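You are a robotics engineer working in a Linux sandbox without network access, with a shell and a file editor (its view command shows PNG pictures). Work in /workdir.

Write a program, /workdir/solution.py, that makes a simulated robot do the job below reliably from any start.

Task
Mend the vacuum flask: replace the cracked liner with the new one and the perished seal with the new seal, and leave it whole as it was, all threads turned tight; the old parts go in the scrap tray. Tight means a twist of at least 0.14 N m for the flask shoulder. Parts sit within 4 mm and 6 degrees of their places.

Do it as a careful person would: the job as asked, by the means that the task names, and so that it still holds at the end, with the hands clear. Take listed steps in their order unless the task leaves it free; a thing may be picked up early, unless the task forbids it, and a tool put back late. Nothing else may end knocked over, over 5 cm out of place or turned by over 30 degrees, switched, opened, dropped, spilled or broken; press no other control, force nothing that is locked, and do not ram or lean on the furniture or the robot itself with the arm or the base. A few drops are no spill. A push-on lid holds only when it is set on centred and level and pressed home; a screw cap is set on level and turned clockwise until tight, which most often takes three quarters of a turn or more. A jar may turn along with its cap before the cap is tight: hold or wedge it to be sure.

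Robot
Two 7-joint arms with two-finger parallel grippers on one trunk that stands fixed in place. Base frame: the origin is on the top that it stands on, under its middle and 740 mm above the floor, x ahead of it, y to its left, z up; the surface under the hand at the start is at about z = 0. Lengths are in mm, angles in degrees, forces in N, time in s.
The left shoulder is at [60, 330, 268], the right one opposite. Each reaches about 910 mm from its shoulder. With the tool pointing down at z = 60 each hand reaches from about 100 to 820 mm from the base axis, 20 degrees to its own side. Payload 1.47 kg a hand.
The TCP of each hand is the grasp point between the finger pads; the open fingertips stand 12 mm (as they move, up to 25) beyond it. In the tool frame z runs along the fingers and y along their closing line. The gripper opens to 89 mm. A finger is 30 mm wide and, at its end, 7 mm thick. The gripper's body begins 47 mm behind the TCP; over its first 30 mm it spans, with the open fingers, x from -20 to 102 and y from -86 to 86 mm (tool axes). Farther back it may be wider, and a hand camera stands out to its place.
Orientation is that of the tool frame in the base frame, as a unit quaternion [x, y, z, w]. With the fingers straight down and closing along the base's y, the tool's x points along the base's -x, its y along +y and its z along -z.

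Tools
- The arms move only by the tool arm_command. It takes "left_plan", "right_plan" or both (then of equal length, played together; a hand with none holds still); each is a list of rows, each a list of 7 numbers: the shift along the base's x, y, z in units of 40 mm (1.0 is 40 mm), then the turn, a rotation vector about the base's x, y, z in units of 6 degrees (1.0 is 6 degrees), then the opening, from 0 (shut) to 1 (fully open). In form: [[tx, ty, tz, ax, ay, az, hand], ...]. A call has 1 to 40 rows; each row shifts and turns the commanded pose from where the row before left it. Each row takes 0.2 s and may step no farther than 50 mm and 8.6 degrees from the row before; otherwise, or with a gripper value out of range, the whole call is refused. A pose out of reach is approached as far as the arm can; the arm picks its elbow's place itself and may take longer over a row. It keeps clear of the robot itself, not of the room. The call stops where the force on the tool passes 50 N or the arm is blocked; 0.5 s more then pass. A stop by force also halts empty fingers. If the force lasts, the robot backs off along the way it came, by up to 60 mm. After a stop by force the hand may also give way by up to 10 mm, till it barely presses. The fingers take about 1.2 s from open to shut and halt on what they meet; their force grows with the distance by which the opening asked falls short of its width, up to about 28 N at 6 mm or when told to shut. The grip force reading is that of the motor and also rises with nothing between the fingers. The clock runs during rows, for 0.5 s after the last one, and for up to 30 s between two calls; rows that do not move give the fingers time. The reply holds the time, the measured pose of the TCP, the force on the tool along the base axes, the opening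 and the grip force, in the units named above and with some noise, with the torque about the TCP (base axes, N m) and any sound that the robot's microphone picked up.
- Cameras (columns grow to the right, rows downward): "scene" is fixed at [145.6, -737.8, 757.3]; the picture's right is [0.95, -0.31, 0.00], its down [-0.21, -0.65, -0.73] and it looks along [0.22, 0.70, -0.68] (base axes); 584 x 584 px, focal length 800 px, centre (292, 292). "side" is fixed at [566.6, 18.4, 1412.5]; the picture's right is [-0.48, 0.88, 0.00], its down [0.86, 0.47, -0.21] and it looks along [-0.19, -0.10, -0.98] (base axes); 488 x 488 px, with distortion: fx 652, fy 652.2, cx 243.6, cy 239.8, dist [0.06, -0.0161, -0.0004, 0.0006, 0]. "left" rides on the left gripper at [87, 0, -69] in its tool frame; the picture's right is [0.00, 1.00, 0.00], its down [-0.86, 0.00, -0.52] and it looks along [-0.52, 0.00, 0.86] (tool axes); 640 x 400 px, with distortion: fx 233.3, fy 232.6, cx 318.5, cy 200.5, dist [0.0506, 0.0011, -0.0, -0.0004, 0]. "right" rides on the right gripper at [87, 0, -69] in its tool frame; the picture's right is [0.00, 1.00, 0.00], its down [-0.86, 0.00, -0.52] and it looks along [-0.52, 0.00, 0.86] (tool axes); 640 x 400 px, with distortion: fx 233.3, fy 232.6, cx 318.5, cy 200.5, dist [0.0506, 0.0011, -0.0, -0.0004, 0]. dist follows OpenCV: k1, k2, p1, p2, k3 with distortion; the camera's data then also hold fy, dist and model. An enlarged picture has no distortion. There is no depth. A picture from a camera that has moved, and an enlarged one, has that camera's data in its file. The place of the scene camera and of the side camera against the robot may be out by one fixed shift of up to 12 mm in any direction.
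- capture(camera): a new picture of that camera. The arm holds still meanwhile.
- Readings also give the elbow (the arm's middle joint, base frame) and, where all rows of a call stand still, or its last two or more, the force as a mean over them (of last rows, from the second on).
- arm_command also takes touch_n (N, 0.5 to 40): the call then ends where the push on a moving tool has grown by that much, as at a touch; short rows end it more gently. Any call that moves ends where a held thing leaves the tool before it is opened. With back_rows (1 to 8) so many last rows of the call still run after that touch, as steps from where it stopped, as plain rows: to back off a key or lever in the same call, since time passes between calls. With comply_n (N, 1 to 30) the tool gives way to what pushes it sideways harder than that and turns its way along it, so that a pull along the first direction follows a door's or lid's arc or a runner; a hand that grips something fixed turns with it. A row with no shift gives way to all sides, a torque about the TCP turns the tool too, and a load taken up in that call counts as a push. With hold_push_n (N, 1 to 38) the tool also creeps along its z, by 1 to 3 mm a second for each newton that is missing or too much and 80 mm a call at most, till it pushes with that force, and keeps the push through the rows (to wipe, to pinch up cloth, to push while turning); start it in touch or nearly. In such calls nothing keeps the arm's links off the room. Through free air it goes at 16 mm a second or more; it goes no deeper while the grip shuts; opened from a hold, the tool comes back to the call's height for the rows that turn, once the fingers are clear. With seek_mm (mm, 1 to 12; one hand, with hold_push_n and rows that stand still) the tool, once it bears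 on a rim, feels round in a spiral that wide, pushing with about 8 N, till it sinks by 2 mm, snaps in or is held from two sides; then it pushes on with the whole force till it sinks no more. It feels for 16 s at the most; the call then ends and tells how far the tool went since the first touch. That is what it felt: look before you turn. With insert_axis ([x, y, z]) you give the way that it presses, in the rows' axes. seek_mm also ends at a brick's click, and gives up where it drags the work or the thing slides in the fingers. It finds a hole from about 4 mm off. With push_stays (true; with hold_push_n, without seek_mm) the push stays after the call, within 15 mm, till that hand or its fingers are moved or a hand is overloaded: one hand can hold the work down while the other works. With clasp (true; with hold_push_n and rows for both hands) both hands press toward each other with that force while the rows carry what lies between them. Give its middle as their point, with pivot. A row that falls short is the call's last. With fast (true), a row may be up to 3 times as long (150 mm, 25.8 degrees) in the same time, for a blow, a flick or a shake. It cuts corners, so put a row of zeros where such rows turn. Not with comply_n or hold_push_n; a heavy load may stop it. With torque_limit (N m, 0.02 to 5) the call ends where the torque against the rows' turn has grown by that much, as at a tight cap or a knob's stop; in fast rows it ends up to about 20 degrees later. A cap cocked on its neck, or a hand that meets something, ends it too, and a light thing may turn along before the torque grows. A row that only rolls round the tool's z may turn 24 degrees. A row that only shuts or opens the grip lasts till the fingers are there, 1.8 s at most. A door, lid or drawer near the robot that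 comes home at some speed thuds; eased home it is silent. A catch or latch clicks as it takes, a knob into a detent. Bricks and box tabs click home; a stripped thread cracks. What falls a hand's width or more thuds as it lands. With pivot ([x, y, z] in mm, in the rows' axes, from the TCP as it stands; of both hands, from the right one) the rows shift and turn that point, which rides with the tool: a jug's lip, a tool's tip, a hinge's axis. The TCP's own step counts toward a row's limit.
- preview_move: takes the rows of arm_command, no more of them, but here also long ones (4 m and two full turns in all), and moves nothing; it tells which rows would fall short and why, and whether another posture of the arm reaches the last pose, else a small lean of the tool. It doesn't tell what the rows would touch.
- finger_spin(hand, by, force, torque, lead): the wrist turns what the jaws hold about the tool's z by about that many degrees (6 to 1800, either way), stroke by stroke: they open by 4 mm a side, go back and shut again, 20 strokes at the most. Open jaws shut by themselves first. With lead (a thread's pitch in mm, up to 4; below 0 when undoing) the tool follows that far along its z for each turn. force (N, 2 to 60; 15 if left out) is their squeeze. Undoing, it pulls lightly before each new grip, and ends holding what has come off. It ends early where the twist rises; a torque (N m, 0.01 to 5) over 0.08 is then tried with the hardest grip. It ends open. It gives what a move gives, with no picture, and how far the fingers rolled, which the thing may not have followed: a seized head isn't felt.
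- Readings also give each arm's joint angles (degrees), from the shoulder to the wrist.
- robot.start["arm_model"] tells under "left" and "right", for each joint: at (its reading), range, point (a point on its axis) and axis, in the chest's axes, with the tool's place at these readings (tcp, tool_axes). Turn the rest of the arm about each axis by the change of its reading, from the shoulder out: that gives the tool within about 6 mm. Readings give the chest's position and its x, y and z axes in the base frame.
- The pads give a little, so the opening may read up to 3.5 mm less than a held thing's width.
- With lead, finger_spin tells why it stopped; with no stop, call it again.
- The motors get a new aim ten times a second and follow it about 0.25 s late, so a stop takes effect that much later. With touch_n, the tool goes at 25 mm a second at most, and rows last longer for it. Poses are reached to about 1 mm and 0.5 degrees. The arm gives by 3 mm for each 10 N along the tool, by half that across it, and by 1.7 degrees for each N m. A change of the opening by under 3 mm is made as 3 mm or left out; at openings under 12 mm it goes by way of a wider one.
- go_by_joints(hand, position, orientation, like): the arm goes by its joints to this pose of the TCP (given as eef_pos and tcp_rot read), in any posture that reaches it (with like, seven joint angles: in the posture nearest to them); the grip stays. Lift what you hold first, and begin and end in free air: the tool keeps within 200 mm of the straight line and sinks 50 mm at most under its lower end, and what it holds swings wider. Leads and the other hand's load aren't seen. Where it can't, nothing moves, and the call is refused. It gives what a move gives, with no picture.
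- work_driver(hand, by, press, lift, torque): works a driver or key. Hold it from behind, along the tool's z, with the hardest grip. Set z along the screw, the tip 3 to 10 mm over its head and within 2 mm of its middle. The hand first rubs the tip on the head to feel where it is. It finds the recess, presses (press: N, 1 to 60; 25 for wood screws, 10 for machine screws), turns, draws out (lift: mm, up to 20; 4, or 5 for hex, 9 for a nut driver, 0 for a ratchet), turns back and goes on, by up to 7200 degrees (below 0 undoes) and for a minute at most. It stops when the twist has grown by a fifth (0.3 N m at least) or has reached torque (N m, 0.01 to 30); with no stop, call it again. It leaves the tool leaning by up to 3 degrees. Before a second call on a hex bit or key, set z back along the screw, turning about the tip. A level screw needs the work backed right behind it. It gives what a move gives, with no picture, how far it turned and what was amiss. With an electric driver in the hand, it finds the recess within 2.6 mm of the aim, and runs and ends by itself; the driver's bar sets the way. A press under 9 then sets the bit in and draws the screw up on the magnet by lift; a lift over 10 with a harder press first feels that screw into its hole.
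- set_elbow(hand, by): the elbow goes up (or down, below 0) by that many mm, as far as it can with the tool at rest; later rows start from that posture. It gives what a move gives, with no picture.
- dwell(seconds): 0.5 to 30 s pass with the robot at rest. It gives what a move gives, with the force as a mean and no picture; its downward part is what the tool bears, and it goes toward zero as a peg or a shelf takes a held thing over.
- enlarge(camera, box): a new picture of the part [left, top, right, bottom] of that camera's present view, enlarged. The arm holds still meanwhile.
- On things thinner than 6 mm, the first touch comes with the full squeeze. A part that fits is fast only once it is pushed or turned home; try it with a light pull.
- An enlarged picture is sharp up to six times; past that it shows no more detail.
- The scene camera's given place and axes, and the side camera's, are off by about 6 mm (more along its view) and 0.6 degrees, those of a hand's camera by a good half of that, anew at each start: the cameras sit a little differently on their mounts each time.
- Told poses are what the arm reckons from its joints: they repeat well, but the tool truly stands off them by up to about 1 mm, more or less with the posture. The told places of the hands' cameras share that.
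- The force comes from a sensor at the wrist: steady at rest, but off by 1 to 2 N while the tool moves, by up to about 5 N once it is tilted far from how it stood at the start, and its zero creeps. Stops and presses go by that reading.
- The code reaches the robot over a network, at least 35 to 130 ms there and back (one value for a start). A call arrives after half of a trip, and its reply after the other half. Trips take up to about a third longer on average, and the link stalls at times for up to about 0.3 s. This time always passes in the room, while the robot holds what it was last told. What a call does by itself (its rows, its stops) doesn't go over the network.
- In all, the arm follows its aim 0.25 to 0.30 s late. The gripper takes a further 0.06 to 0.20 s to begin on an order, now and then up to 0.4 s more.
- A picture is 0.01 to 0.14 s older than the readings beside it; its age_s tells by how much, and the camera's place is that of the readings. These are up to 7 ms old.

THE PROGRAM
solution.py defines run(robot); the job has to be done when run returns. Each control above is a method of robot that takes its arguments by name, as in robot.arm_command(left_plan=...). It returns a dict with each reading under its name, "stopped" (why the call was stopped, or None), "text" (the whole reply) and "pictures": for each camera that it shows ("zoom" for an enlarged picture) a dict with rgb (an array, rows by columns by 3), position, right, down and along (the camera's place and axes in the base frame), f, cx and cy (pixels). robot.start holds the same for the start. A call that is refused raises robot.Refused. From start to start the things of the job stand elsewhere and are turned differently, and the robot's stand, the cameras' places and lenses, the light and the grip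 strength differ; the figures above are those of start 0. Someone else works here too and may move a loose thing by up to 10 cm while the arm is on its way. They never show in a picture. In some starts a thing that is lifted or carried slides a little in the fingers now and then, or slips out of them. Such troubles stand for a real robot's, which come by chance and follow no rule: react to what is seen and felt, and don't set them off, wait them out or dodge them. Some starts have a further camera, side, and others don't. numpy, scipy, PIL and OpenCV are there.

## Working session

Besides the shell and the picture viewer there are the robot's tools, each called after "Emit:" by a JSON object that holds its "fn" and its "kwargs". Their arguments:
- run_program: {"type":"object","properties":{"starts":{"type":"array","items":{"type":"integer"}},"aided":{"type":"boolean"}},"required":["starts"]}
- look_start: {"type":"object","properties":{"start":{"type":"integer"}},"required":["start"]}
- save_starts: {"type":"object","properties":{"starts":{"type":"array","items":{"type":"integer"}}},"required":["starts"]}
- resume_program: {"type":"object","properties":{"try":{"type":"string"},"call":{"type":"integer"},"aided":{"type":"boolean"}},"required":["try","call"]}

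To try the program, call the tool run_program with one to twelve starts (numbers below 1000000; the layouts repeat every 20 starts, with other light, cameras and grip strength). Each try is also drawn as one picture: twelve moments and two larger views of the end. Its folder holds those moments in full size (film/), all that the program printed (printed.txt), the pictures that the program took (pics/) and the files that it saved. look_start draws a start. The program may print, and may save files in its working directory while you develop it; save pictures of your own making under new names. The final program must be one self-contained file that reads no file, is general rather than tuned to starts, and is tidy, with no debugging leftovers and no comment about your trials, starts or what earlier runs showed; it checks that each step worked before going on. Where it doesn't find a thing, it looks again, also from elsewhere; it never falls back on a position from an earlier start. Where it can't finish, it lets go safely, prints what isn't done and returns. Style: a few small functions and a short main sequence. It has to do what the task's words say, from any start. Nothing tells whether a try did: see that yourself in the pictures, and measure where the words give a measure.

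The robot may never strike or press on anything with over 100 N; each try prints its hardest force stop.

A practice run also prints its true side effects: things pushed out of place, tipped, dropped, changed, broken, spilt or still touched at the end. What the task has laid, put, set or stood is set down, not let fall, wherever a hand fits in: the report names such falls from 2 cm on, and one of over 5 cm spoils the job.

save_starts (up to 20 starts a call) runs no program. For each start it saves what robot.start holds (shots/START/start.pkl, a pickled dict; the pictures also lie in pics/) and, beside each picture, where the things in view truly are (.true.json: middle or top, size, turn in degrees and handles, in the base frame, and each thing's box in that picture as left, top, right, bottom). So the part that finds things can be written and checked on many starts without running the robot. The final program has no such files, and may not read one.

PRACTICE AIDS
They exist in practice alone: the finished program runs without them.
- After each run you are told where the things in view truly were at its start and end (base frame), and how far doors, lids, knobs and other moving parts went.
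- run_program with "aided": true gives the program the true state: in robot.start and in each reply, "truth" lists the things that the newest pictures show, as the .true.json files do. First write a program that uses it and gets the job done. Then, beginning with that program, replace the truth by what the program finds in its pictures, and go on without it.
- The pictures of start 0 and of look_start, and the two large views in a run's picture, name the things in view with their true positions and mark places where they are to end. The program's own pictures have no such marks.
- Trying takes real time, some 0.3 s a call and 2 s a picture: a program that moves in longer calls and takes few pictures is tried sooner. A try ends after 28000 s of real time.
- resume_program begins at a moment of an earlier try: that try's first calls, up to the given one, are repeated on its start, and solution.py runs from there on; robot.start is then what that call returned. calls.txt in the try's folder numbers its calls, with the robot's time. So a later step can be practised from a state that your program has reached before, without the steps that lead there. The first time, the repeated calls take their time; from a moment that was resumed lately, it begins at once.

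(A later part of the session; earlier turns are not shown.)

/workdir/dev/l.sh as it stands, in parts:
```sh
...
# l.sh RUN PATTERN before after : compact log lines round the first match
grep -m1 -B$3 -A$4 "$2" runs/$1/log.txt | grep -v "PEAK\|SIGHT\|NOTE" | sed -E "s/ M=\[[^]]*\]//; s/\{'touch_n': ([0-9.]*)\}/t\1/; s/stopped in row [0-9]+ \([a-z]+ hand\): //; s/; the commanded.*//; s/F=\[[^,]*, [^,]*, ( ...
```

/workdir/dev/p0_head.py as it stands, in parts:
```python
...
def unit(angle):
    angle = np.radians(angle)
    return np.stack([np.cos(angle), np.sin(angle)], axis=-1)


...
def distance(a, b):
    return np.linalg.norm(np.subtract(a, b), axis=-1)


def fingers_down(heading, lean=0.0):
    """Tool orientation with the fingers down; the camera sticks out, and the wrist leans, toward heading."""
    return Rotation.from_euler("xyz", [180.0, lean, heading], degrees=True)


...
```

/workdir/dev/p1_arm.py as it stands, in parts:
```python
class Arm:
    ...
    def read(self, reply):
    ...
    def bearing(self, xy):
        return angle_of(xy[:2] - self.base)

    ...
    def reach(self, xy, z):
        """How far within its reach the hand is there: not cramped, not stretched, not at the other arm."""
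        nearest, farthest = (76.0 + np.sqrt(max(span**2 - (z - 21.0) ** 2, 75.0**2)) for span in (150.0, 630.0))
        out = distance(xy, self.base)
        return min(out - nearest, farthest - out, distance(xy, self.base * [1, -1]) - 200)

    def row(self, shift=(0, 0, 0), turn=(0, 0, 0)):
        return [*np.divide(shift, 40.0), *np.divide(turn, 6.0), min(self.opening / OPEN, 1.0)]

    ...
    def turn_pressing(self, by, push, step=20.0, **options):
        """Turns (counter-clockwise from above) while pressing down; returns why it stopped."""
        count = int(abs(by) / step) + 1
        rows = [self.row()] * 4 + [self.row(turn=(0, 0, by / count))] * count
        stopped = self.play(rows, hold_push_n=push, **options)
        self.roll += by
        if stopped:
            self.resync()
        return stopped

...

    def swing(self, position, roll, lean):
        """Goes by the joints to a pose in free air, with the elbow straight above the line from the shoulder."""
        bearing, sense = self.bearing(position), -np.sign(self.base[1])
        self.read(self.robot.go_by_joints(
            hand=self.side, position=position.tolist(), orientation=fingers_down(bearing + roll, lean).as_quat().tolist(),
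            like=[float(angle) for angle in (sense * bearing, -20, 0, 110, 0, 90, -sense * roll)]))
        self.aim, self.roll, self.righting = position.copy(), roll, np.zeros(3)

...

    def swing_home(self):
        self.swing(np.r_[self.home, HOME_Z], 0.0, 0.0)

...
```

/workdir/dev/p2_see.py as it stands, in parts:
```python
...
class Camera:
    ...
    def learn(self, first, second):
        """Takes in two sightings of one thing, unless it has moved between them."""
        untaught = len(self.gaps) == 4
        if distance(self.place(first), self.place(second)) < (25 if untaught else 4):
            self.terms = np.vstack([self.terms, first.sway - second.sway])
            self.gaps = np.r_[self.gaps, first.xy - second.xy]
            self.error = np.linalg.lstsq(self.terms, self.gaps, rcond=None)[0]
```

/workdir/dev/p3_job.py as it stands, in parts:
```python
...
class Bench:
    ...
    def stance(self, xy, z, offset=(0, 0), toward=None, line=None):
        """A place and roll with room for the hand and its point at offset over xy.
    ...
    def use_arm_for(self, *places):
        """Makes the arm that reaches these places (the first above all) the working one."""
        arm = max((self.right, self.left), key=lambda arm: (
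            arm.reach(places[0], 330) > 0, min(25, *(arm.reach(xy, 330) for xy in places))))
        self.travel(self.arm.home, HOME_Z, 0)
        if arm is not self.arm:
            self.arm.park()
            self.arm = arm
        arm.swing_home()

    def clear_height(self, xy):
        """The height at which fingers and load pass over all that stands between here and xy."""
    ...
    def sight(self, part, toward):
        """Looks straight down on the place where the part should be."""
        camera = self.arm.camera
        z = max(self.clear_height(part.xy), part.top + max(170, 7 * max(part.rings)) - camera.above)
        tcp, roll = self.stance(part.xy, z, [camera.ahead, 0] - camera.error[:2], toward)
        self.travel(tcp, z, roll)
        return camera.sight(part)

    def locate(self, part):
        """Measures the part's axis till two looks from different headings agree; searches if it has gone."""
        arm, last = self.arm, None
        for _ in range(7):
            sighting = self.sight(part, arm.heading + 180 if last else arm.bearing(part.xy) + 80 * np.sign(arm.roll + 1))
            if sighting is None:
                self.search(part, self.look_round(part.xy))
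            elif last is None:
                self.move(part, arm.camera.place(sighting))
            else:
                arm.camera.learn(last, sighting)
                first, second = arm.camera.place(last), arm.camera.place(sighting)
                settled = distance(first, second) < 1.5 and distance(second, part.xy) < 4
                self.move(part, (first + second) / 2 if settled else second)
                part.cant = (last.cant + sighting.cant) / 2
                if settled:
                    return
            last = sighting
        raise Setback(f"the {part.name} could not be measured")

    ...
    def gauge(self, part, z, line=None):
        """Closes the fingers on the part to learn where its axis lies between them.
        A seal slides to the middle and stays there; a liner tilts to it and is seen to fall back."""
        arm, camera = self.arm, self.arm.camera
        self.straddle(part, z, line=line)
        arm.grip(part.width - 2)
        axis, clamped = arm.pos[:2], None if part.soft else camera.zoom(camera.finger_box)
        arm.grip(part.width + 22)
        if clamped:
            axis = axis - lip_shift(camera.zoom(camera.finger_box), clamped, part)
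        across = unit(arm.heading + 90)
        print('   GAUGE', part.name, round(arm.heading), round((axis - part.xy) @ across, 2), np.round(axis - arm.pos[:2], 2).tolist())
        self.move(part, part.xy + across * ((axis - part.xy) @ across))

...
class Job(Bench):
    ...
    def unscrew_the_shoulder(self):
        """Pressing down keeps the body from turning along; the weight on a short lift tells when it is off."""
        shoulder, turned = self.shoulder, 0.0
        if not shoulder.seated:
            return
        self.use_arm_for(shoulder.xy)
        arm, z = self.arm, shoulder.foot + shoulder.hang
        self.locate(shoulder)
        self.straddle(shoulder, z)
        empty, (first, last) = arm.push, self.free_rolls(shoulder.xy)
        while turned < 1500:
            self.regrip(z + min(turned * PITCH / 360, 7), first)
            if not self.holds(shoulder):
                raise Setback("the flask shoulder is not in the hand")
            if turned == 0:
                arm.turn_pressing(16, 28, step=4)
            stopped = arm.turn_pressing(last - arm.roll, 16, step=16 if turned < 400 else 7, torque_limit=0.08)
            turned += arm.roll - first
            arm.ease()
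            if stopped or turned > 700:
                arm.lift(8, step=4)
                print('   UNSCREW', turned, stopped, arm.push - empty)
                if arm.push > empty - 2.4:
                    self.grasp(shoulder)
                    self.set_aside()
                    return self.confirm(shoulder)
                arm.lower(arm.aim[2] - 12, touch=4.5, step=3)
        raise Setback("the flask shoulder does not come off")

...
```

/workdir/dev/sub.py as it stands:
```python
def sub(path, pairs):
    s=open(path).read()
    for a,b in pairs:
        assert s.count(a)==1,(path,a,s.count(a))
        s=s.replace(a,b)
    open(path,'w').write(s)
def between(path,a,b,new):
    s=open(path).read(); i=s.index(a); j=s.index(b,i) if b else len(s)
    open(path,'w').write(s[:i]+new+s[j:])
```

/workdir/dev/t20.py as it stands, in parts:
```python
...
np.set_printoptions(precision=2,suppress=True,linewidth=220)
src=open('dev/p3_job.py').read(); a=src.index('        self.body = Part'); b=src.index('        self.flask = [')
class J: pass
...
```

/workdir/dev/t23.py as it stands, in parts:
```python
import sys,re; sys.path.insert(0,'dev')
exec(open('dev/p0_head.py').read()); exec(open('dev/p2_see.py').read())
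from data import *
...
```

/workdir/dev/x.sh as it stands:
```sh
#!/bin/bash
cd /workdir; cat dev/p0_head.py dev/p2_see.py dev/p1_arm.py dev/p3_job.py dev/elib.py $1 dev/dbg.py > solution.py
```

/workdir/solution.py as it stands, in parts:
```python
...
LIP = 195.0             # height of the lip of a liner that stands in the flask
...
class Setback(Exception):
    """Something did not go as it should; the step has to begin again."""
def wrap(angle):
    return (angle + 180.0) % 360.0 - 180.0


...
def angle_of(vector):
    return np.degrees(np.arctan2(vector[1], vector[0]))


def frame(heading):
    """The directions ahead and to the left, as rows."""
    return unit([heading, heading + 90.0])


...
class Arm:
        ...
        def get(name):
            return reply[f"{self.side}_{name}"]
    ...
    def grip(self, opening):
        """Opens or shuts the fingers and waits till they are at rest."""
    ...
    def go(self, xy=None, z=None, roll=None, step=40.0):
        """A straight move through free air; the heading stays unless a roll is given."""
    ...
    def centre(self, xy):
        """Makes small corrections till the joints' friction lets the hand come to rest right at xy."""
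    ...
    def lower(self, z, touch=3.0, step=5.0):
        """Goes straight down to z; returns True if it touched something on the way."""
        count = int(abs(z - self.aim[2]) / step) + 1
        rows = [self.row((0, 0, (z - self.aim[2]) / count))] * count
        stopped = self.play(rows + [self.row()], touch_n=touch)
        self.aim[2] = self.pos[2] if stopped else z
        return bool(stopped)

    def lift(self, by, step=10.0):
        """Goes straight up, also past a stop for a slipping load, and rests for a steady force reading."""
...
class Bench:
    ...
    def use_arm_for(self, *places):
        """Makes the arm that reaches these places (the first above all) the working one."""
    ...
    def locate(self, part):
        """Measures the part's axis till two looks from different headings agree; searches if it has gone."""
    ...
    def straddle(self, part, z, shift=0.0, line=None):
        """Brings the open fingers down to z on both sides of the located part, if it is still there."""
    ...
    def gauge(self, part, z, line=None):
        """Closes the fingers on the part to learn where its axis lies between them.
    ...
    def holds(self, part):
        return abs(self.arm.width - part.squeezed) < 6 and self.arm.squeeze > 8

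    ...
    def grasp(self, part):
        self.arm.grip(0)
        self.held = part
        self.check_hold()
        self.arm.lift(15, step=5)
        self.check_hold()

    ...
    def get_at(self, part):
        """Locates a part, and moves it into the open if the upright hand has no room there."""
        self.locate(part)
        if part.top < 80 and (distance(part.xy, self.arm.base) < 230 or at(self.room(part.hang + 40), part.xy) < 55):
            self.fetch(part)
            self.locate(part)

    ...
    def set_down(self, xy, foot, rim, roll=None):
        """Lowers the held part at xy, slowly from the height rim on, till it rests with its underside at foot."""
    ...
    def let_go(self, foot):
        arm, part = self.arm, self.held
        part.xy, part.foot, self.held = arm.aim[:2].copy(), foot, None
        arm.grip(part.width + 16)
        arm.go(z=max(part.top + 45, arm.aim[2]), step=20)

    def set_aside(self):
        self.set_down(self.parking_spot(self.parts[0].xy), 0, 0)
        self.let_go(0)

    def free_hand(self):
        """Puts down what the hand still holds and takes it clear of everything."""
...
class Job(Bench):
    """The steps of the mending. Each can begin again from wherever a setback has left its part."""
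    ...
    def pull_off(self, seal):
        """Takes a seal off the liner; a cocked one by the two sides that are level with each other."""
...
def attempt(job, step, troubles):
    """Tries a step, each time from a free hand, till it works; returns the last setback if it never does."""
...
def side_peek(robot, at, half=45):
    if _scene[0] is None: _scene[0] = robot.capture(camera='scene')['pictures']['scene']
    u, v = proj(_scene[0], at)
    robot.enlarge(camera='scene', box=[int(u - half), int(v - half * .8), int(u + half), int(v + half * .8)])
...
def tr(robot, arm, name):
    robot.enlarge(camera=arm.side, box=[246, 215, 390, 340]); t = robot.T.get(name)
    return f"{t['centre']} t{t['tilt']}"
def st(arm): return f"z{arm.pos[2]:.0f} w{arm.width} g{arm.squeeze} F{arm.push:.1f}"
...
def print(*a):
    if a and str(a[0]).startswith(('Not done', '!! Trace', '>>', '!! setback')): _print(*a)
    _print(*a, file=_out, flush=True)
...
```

```bash
cd /workdir && cp dev/p3_job.py dev/p3_058.py && cat > /tmp/ed1.py <<'EOF'
import sys; sys.path.insert(0,'dev')
from sub import *
between('dev/p1_arm.py','    def swing(self','    def swing_home', '''    def shoulder_turn(self, xy):
        """How far inward the arm points at xy, and the share of that for its first joint.
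        The left arm stands by a wall, so its elbow is kept from swinging out."""
        return (self.bearing(xy),) * 2 if self.side == "right" else (-self.bearing(xy), min(-self.bearing(xy), 10.0))

    def swing(self, position, roll, lean):
        """Goes by the joints to a pose in free air, with the elbow up."""
        inward, first = self.shoulder_turn(position)
        orientation = fingers_down(self.bearing(position) + roll, lean).as_quat()
        like = np.array([first, -20, inward - first, 110, 0, 90, roll * np.sign(self.base[1])])
        self.read(self.robot.go_by_joints(
            hand=self.side, position=position.tolist(), orientation=orientation.tolist(), like=like.tolist()))
        self.aim, self.roll, self.righting = position.copy(), roll, np.zeros(3)

    def square_up(self):
        """Straight moves let the elbow stray sideways, where it could meet something."""
        if abs(self.joints[0] - self.shoulder_turn(self.aim)[1]) > (35 if self.side == "right" else 20):
            with suppress(self.robot.Refused):
                self.swing(self.aim, self.roll, self.lean)

''')
sub('dev/p1_arm.py',[("rows = [self.row()] * 4 + [self.row(turn=(0, 0, by / count))] * count","rows = [self.row()] * (push // 3) + [self.row(turn=(0, 0, by / count))] * count")])
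sub('dev/p3_job.py',[
('''        """Makes the arm that reaches these places (the first above all) the working one."""
        arm = max((self.right, self.left), key=lambda arm: (
            arm.reach(places[0], 330) > 0, min(25, *(arm.reach(xy, 330) for xy in places))))''',
'''        """Makes an arm that reaches these places (the first above all) the working one; the right if both do."""
        arm = max((self.right, self.left), key=lambda arm: (
            arm.reach(places[0], 330) > 0, min(0, *(arm.reach(xy, 340) for xy in places))))'''),
("arm.turn_pressing(16, 28, step=4)","arm.turn_pressing(36, 32, step=2)"),
("step=16 if turned < 400 else 7","step=16"),
('''        camera = self.arm.camera
        z = max(self.clear_height(part.xy), part.top + max(170, 7 * max(part.rings)) - camera.above)
        tcp, roll = self.stance(part.xy, z, [camera.ahead, 0] - camera.error[:2], toward)
''','''        arm, camera = self.arm, self.arm.camera
        over = arm.base + max(distance(part.xy, arm.base), 190) * unit(arm.bearing(part.xy))
        z = max(self.clear_height(over), part.top + max(170, 7 * max(part.rings)) - camera.above)
        tcp, roll = self.stance(over, z, [camera.ahead, 0] - camera.error[:2], toward)
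'''),
("        for _ in range(7):\n            sighting","        for look in range(7):\n            sighting"),
("distance(first, second) < 1.5 and","distance(first, second) < 1 + look / 2 and"),
])
sub('dev/p2_see.py',[("(25 if untaught else 4)","(25 if untaught else 8)")])
EOF
python3 /tmp/ed1.py; cat dev/slides.py; python3 dev/slides.py runs/048_* runs/049_* runs/05*_* 2>&1 | tail -70
```

```text
import re,sys,glob,numpy as np
exp={58:('cover',[47,218]),51:('shoulder',[75,204]),36:('liner',[179,183,189]),21:('seal',[25,29,220])}
for d in sys.argv[1:]:
    out=[]; n=0; held=False
    for l in open(d+'/log.txt'):
        m=re.match(r'\s*(\d+) +(\S+) \w (\S+) (.*?)p=\[.*?, .*?, (.*?)\] .* w=(\S+) g=(\S+)',l)
        if not m: continue
        z,w,g=float(m[5]),float(m[6]),float(m[7]); k=min(exp,key=lambda k:abs(k-w))
        if 'touch_n' in m[4] and 'as much as' in l and g>15 and abs(k-w)<4:
            e=min((z-t for t in exp[k][1]),key=abs); n+=1
            if e>2.6: out.append(f'{exp[k][0]}+{e:.0f}@{m[1]}')
        if 'left the tool' in l and w<5: out.append(f'LOST@{m[1]}z{z:.0f}')
    if out: print(d[5:],n,' '.join(out[:9]))
048_start0 17 seal+3@104 shoulder+21@299
048_start1 6 seal+3@107
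048_start10 5 seal+6@106
048_start13 9 seal+3@108 shoulder+3@332
048_start2 10 seal+3@108 shoulder+21@269 shoulder+22@365
048_start3 11 seal+3@105 shoulder+22@341 shoulder+17@449
048_start4 7 seal+5@106
048_start5 12 seal+4@118 liner+5@178 shoulder+23@367 shoulder+6@464
048_start7 7 seal+4@124 shoulder+21@245
048_start9 7 seal+4@109
052_start10 16 seal+3@108 LOST@202z299 seal+15@305 seal+14@311 seal+14@317 seal+14@323 seal+14@329 seal+13@335 seal+13@341
052_start11 16 seal+3@107 LOST@196z40 seal+12@278 seal+13@283 seal+12@288 seal+12@293 seal+12@298 seal+12@303 seal+12@308
052_start12 29 seal+11@608 seal+10@613 seal+9@618
052_start15 18 seal+4@106 LOST@132z298 seal+8@363 seal+8@368 seal+8@373 seal+8@378 seal+7@383 seal+7@388 seal+7@393
052_start16 38 seal+3@107 seal+10@884 seal+9@889 seal+9@894 seal+8@899 seal+7@904 seal+6@909
052_start17 30 seal+5@158 seal+13@732 seal+11@737 seal+11@742 seal+10@747 seal+10@752 seal+9@757 seal+9@762 seal+9@767
052_start19 14 liner+3@173 liner+10@227 liner+8@233 liner+8@239 liner+8@245 liner+7@251 liner+7@256 liner+7@261 liner+6@266
052_start2 7 seal+4@111 LOST@228z300
052_start6 33 seal+3@106 seal+3@248 seal+4@814 shoulder+20@898
052_start8 42 seal+3@107 liner+30@592 seal+6@788 seal+6@793 seal+6@798 seal+6@803
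053_start0 21 seal+4@107 shoulder+4@352 cover+36@412 cover+36@443 cover+36@474 cover+36@505 cover+37@536 cover+37@567
053_start1 8 seal+4@108 shoulder+5@276
053_start10 10 seal+3@113 liner+5@177 cover+37@399
053_start11 8 seal+3@106
053_start12 25 shoulder+5@331 cover+36@386 cover+38@416 cover+38@446 cover+37@476 cover+38@506 cover+37@536 cover+37@566 cover+38@596
053_start14 12 seal+4@130 cover+37@453
053_start15 10 shoulder+5@270 cover+36@328 cover+4@359
053_start18 7 LOST@274z300
053_start19 13 liner+5@242 cover+46@416 cover+19@421
053_start4 9 seal+4@137 shoulder+3@326
053_start8 22 seal+4@107 shoulder+20@264 cover+36@326 cover+36@358 cover+36@389 cover+36@420 cover+36@451 cover+37@482 cover+36@513
054_start12 2 cover+36@3 cover+35@11
058_start20 6 seal+4@108
058_start22 7 seal+3@110 LOST@293z232
058_start23 9 seal+4@112 cover+36@335
058_start24 10 seal+3@105 cover+36@368
058_start25 10 seal+3@121 shoulder+21@310
058_start29 8 seal+3@104
058_start32 8 seal+3@104 shoulder+21@255
058_start33 9 seal+3@108 shoulder+4@343
058_start34 9 seal+3@108 shoulder+22@296
058_start38 11 seal+3@110 seal+3@348 cover+37@493
058_start39 29 seal+3@106 shoulder+23@288 LOST@342z296 cover+65@373 cover+65@375 cover+66@405 cover+66@407 cover+66@437 cover+66@439
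```

```bash
cd /workdir && for d in runs/04[5-9]_* runs/05*_*; do [ -f $d/log.txt ] && grep -H -B2 "left the tool" $d/log.txt | grep -v "NOTE\|PEAK" | sed -E "s/ M=\[[^]]*\]//; s/ j=\[[^]]*\]//; s/runs\///; s/\/log.txt//" | cut -c1-210; done | head -60
```

```text
046_start7-  57  432.3 r 3  p=[248.5, -35.7, 189.0] h=140 F=[-0.04, 0.26, 0.0] w=43.2 g=3.3
046_start7-  58  433.5 r 3  p=[248.5, -35.7, 189.0] h=140 F=[-0.05, 0.22, 0.06] w=43.2 g=3.1
046_start7:  59  434.6 r 6  p=[248.4, -35.9, 196.2] h=140 F=[-0.1, 0.4, -1.8] w=42.3 g=1.1 STOP stopped in row 4 (right hand): the held thing left the tool; the commanded pose is now the measured one
047_start7- 133  554.5 r 3  p=[249.4, -37.1, 189.1] h=112 F=[0.09, 0.17, 0.13] w=43.5 g=5.6
047_start7- 134  555.8 r 3  p=[249.4, -37.1, 189.1] h=112 F=[0.12, 0.15, 0.14] w=43.5 g=5.6
047_start7: 135  557.4 r 6  p=[249.5, -37.3, 197.8] h=112 F=[0.16, 0.05, -0.06] w=43.2 g=2.0 STOP stopped in row 6 (right hand): the held thing left the tool; the commanded pose is now the measured one
047_start7- 136  558.8 r 4  p=[249.4, -37.4, 197.7] h=112 F=[0.19, 0.12, -0.01] w=43.5 g=5.3
047_start7: 137  560.2 r 6  p=[249.3, -37.1, 206.6] h=112 F=[0.19, 0.01, 0.15] w=50.8 g=0.7 STOP stopped in row 5 (right hand): the held thing left the tool; the commanded pose is now the measured one
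047_start7- 138  561.7 r 4  p=[249.4, -37.0, 206.5] h=112 F=[0.01, -0.15, 2.4] w=44.0 g=5.0
047_start7: 139  562.9 r 6  p=[249.2, -37.2, 213.5] h=112 F=[0.2, -0.2, -0.5] w=42.8 g=1.5 STOP stopped in row 4 (right hand): the held thing left the tool; the commanded pose is now the measured one
--
047_start7- 153  585.8 r 3  p=[247.2, -37.8, 189.1] h=32 F=[0.26, 0.06, 0.17] w=43.2 g=5.7
047_start7- 154  587.0 r 3  p=[247.2, -37.8, 189.1] h=32 F=[0.26, 0.06, 0.2] w=43.2 g=5.9
047_start7: 155  588.1 r 6  p=[247.3, -37.7, 197.4] h=32 F=[0.1, 0.0, -0.8] w=40.8 g=1.1 STOP stopped in row 4 (right hand): the held thing left the tool; the commanded pose is now the measured one
048_start1-  97  213.8 l 3  p=[229.9, -62.1, 214.2] h=-70 F=[-0.21, 0.06, 0.38] w=39.7 g=4.9
048_start1-  98  215.0 l 3  p=[230.0, -62.1, 214.2] h=-70 F=[-0.3, -0.05, 0.57] w=39.3 g=4.5
048_start1:  99  216.2 l 6  p=[229.8, -61.7, 222.3] h=-70 F=[0.0, 0.1, -0.1] w=38.0 g=0.7 STOP stopped in row 4 (left hand): the held thing left the tool; the commanded pose is now the measured one
--
048_start1-   PULL 42.0 196.6 44.1 4.6 -0.3
048_start1- 274  555.9 r 3  p=[224.4, -56.8, 196.6] h=-20 F=[0.16, 0.13, 0.15] w=44.1 g=4.6
048_start1: 275  556.7 r 6  p=[224.4, -56.9, 203.2] h=-20 F=[0.1, 0.1, -0.1] w=42.0 g=0.7 STOP stopped in row 3 (right hand): the held thing left the tool; the commanded pose is now the measured one
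--
048_start1-   PULL 42.0 206.1 43.7 4.3 -0.3
048_start1- 277  559.4 r 3  p=[224.3, -57.0, 206.0] h=-20 F=[-0.07, 0.24, 0.21] w=44.1 g=4.6
048_start1: 278  560.5 r 6  p=[224.2, -57.2, 214.2] h=-20 F=[0.2, 0.1, 0.0] w=41.6 g=0.4 STOP stopped in row 3 (right hand): the held thing left the tool; the commanded pose is now the measured one
--
048_start1-   PULL 42.0 214.0 44.3 5.0 -0.5
048_start1- 280  563.4 r 3  p=[224.2, -57.2, 214.0] h=-20 F=[0.2, 0.14, 0.11] w=44.3 g=12.0
048_start1: 281  564.7 r 6  p=[224.2, -57.5, 222.7] h=-20 F=[-0.06, -0.06, 0.32] w=41.2 g=4.2 STOP stopped in row 5 (right hand): the held thing left the tool; the commanded pose is now the measured one
048_start13- 223  453.5 r 3  p=[268.5, -31.0, 188.9] h=60 F=[0.05, -0.05, -0.05] w=43.0 g=3.2
048_start13- 224  454.8 r 3  p=[268.5, -31.0, 188.9] h=60 F=[0.2, -0.09, 0.0] w=43.0 g=3.2
048_start13: 225  456.1 r 6  p=[268.3, -31.0, 197.4] h=60 F=[-0.12, 0.27, -0.19] w=42.7 g=1.4 STOP stopped in row 5 (right hand): the held thing left the tool; the commanded pose is now the measured one
--
048_start13-   PULL 42.0 197.1 43.8 3.1 0.3
048_start13- 227  458.8 r 3  p=[268.2, -31.1, 197.2] h=60 F=[-0.18, 0.33, -0.16] w=43.8 g=3.2
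048_start13: 228  459.9 r 6  p=[268.7, -30.5, 205.8] h=60 F=[-0.3, -0.1, -0.2] w=42.3 g=0.5 STOP stopped in row 4 (right hand): the held thing left the tool; the commanded pose is now the measured one
048_start2-  92  202.5 l 3  p=[200.7, 70.1, 189.1] h=-60 F=[0.19, -0.15, -0.21] w=43.2 g=2.9
048_start2-  93  203.7 l 3  p=[200.7, 70.1, 189.1] h=-60 F=[0.11, -0.18, -0.2] w=43.2 g=3.1
048_start2:  94  204.7 l 6  p=[200.6, 70.7, 197.0] h=-60 F=[0.0, 0.1, -0.4] w=42.3 g=0.0 STOP stopped in row 4 (left hand): the held thing left the tool; the commanded pose is now the measured one
048_start4-  90  199.1 l 3  p=[307.1, 109.4, 189.1] h=-40 F=[0.23, 0.34, -0.16] w=43.2 g=3.0
048_start4-  91  200.3 l 3  p=[307.1, 109.4, 189.1] h=-40 F=[0.24, 0.33, -0.16] w=43.2 g=3.3
048_start4:  92  201.5 l 6  p=[307.1, 109.4, 197.0] h=-40 F=[0.0, 0.3, -0.4] w=42.4 g=0.9 STOP stopped in row 4 (left hand): the held thing left the tool; the commanded pose is now the measured one
--
048_start4-   PULL 42.0 214.1 42.0 0.8 -0.1
048_start4- 247  497.6 r 3  p=[306.5, 112.7, 213.9] h=60 F=[-0.6, 0.36, -0.23] w=42.4 g=15.6
048_start4: 248  498.5 r 6  p=[306.4, 113.1, 220.5] h=60 F=[-0.6, 0.5, -0.4] w=38.0 g=1.1 STOP stopped in row 3 (right hand): the held thing left the tool; the commanded pose is now the measured one
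--
048_start4-   PULL 41.6 197.1 43.2 3.6 -0.3
048_start4- 263  526.0 r 3  p=[306.6, 114.3, 197.1] h=60 F=[-0.69, 0.5, -0.59] w=43.2 g=3.2
048_start4: 264  527.1 r 6  p=[306.9, 114.2, 206.1] h=60 F=[-0.4, 0.1, -0.4] w=36.8 g=12.5 STOP stopped in row 4 (right hand): the held thing left the tool; the commanded pose is now the measured one
--
048_start4-   PULL 41.6 205.9 43.2 5.1 -0.2
048_start4- 266  530.3 r 3  p=[306.9, 114.3, 205.9] h=60 F=[-0.75, 0.51, -0.45] w=43.2 g=5.0
048_start4: 267  531.8 r 6  p=[306.8, 114.0, 214.3] h=60 F=[-0.81, 0.61, -0.62] w=51.2 g=0.1 STOP stopped in row 6 (right hand): the held thing left the tool; the commanded pose is now the measured one
--
048_start4-   PULL 42.3 213.9 42.4 0.1 -0.2
048_start4- 287  566.3 r 3  p=[307.3, 114.2, 213.8] h=60 F=[-0.91, 0.57, -0.43] w=42.4 g=15.6
048_start4: 288  567.3 r 6  p=[307.5, 114.0, 221.8] h=60 F=[-1.0, 0.7, -0.5] w=37.2 g=1.4 STOP stopped in row 4 (right hand): the held thing left the tool; the commanded pose is now the measured one
--
048_start4- 307  600.2 r 3  p=[308.2, 115.2, 213.8] h=60 F=[-1.14, 0.43, -0.63] w=42.0 g=13.6
```

```bash
cd /workdir && for x in 052_start10:202 052_start11:196 052_start15:132 052_start2:228 053_start18:274 058_start22:293 058_start39:342; do r=${x%:*}; n=${x#*:}; echo "== $x"; grep -B4 -A1 "^ *$n  *[0-9.]* [lr] " runs/$r/log.txt | grep -v "NOTE\|PEAK\|THERE" | sed -E "s/ M=\[[^]]*\]//; s/ j=\[[^]]*\]//; s/F=\[[^]]*\]//; s/; the commanded.*//" | cut -c1-150; done
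```

```text
== 052_start10:202
 198  407.4 l 3  p=[485.7, 9.6, 25.7] h=8  w=20.8 g=28.4
 199  408.6 l 3  p=[485.7, 9.6, 25.7] h=8  w=20.8 g=28.1
 200  410.6 l 7  p=[485.1, 9.9, 39.7] h=8  w=20.8 g=27.9
 201  413.7 l 12  p=[485.0, 9.0, 300.0] h=8  w=40.0 g=29.0
 202  414.4 l 8  p=[473.8, 11.4, 298.6] h=10  w=0.0 g=22.8 STOP stopped in row 1 (left hand): the held thing left the tool
== 052_start11:196
 192  380.5 r 3  p=[364.9, -459.4, 25.8] h=-68  w=60.5 g=0.0
 193  383.5 r 12  p=[364.8, -460.1, 24.8] h=22  w=60.5 g=0.0
 194  385.8 r 3  p=[365.4, -460.4, 26.3] h=22  w=20.5 g=22.7
 195  387.0 r 3  p=[365.4, -460.4, 26.3] h=22  w=20.5 g=23.5
 196  389.1 r 7  p=[365.0, -460.1, 40.1] h=22  w=0.0 g=18.8 STOP stopped in row 7 (right hand): the held thing left the tool
 197  390.4 r 4  p=[365.0, -460.0, 40.1] h=22  w=0.0 g=18.3
== 052_start15:132
 129  276.7 l 9 {'touch_n': 3.0} p=[262.5, -8.2, 189.5] h=-60  w=57.2 g=0.1
 130  278.5 l 3  p=[262.5, -8.1, 189.6] h=-60  w=35.3 g=25.9
 131  280.6 l 7  p=[262.4, -8.2, 204.4] h=-60  w=35.3 g=25.7
 132  281.9 l 6  p=[261.8, -7.7, 297.7] h=-60  w=0.0 g=12.3 STOP stopped in row 4 (left hand): the held thing left the tool
!! setback scrap_the_liner the left hand was held up on its way (stopped in row 4 (left hand): the held thing left the tool
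== 052_start2:228
 224  454.4 r 3  p=[385.4, -465.0, 25.4] h=22  w=21.2 g=23.8
 225  455.6 r 3  p=[385.4, -465.0, 25.4] h=22  w=21.2 g=24.1
 226  457.6 r 7  p=[385.3, -465.0, 39.7] h=22  w=21.2 g=23.8
 227  460.6 r 12  p=[385.7, -464.5, 300.0] h=22  w=21.2 g=23.9
 228  462.8 r 17  p=[333.3, -229.5, 299.6] h=84  w=0.0 g=18.1 STOP stopped in row 8 (right hand): the held thing left the tool
== 053_start18:274
 272  564.7 r 7  p=[413.4, -319.9, 40.9] h=-50  w=20.4 g=22.4
 273  567.8 r 12  p=[413.6, -320.8, 300.8] h=-50  w=20.4 g=23.1
 274  570.1 r 12  p=[379.1, -154.0, 300.2] h=11  w=0.0 g=15.7 STOP stopped in row 8 (right hand): the held thing left the tool
== 058_start22:293
 290  607.1 r 4  p=[197.3, 75.3, 222.9] h=70  w=44.1 g=5.8
   PULL 42.0 222.9 44.1 5.8 0.0
 291  608.9 r 3  p=[197.3, 75.3, 222.8] h=70  w=44.1 g=26.3
 292  610.1 r 6  p=[197.1, 75.2, 232.0] h=70  w=11.5 g=2.8 STOP stopped in row 5 (right hand): the held thing left the tool
 293  610.9 r 4  p=[197.2, 75.0, 231.5] h=70  w=0.0 g=22.4 STOP stopped in row 2 (right hand): the held thing left the tool
 294  612.3 r 4  p=[197.2, 75.0, 231.6] h=70  w=0.0 g=21.9
== 058_start39:342
 339  690.5 r 13 {'touch_n': 3.0} p=[549.8, -187.7, 47.1] h=-40  w=80.5 g=0.1
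 340  692.5 r 3  p=[549.9, -187.7, 47.4] h=-40  w=58.0 g=26.7
 341  694.4 r 7  p=[549.7, -187.6, 62.0] h=-40  w=58.0 g=27.4
 342  697.3 r 12  p=[549.8, -188.1, 295.6] h=-40  w=0.0 g=1.8 STOP stopped in row 11 (right hand): the held thing left the tool
```

```bash
cd /workdir && cat > dev/e17.py <<'EOF'


OFF = [0.0]
def snap(job, label, scene=False):
    arm = job.arm; robot = arm.robot
    robot.enlarge(camera=arm.side, box=arm.camera.finger_box if label.startswith('G') else [246, 225, 390, 345]); robot.log[-1]['tag'] = label
    t = robot.T.get('new seal'); print('## ', label, robot.n, np.round(arm.pos, 1).tolist(), round(arm.heading), st(arm), t['centre'], t['tilt'])
    if scene:
        side_peek(robot, [*job.body.xy, 197], 40); robot.log[-1]['tag'] = label + 's'
def take_squarely(self, seal):
    arm = self.arm
    self.get_at(seal)
    self.gauge(seal, seal.foot + seal.hang); h0 = arm.heading
    snap(self, 'A0')
    self.straddle(seal, seal.foot + seal.hang, line=arm.heading + 90)
    snap(self, 'A1')
    arm.grip(0)
    snap(self, 'A2')
    ahead = (seal.xy - arm.pos[:2]) @ unit(arm.heading)
    print('## turn', round(wrap(arm.heading - h0)), 'ahead', round(ahead, 2))
    self.grasp(seal)
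    snap(self, 'A3')
    return ahead
def lay_on(self, seal, liner):
    arm = self.arm
    self.locate(liner); hs = []
    for across in (90, 0):
        self.gauge(liner, LIP + 6, arm.bearing(liner.xy) + across); hs.append(arm.heading)
    print('## liner turn', round(wrap(hs[1] - hs[0])), np.round(liner.xy, 2).tolist())
    arm.grip(60); arm.go(z=220); snap(self, 'L0')
    roll, forward = arm.roll, unit(arm.heading)
    xy = liner.xy - (take_squarely(self, seal) - OFF[0]) * forward
    self.set_down(xy, LIP, LIP, roll)
    arm.go(z=arm.aim[2] + 1)
    arm.centre(xy)
    print('## res', np.round(frame(arm.heading) @ (arm.pos[:2] - xy), 2).tolist())
    snap(self, 'B0', True)
    arm.grip(seal.width - 4)
    snap(self, 'B1', True)
    for _ in range(2):
        arm.lower(LIP + 4, touch=5, step=3)
    snap(self, 'B2')
    arm.grip(seal.width + 1)
    snap(self, 'B3', True)
    self.let_go(seal.seat)
def unhook(self, seal):
    arm = self.arm
    self.straddle(seal, LIP + 10, line=angle_of(seal.cant))
    axis = seal.xy - 1.6 * seal.cant
    snap(self, 'U0', True)
    arm.grip(42); arm.grip(42)
    snap(self, 'U1', True)
    arm.lift(13, step=3)
    snap(self, 'U2', True)
    arm.go(axis, step=2)
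    snap(self, 'U3', True)
    arm.grip(0); arm.grip(0)
    snap(self, 'U4', True)
    ok = self.holds(seal); print('## unhook', ok)
    if not ok:
        arm.grip(64); raise Setback('unhook')
    self.grasp(seal)
def run(robot):
    job, troubles = Job(robot), (Setback, robot.Refused)
    for step in [job.find_the_parts, job.take_the_cover_off, job.unscrew_the_shoulder, job.scrap_the_seal, job.scrap_the_liner, job.fit_the_liner]:
        print('STEP', step.__name__)
        if attempt(job, step, troubles): return print('Not done', step.__name__)
    seal = job.new_seal; rng = np.random.default_rng()
    def place():
        job.use_arm_for(seal.xy, job.body.xy); lay_on(job, seal, job.new_liner)
    def clear():
        job.locate(seal)
        if seal.seated:
            unhook(job, seal) if seal.steep else job.pull_off(seal)
            job.set_aside()
    for off in (0, 0, 0, 0, 2.5, -2.5, 2.5):
        OFF[0] = off; print('STEP trial', off)
        if attempt(job, place, troubles): return print('Not done place')
        print('## RESULT', off, tr(robot, job.arm, seal.name))
        if attempt(job, clear, troubles): return print('Not done clear')
    job.free_hand()
EOF
dev/x.sh dev/e17.py; python3 -c "import ast;ast.parse(open('solution.py').read())"
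```

```text
(no output)
```

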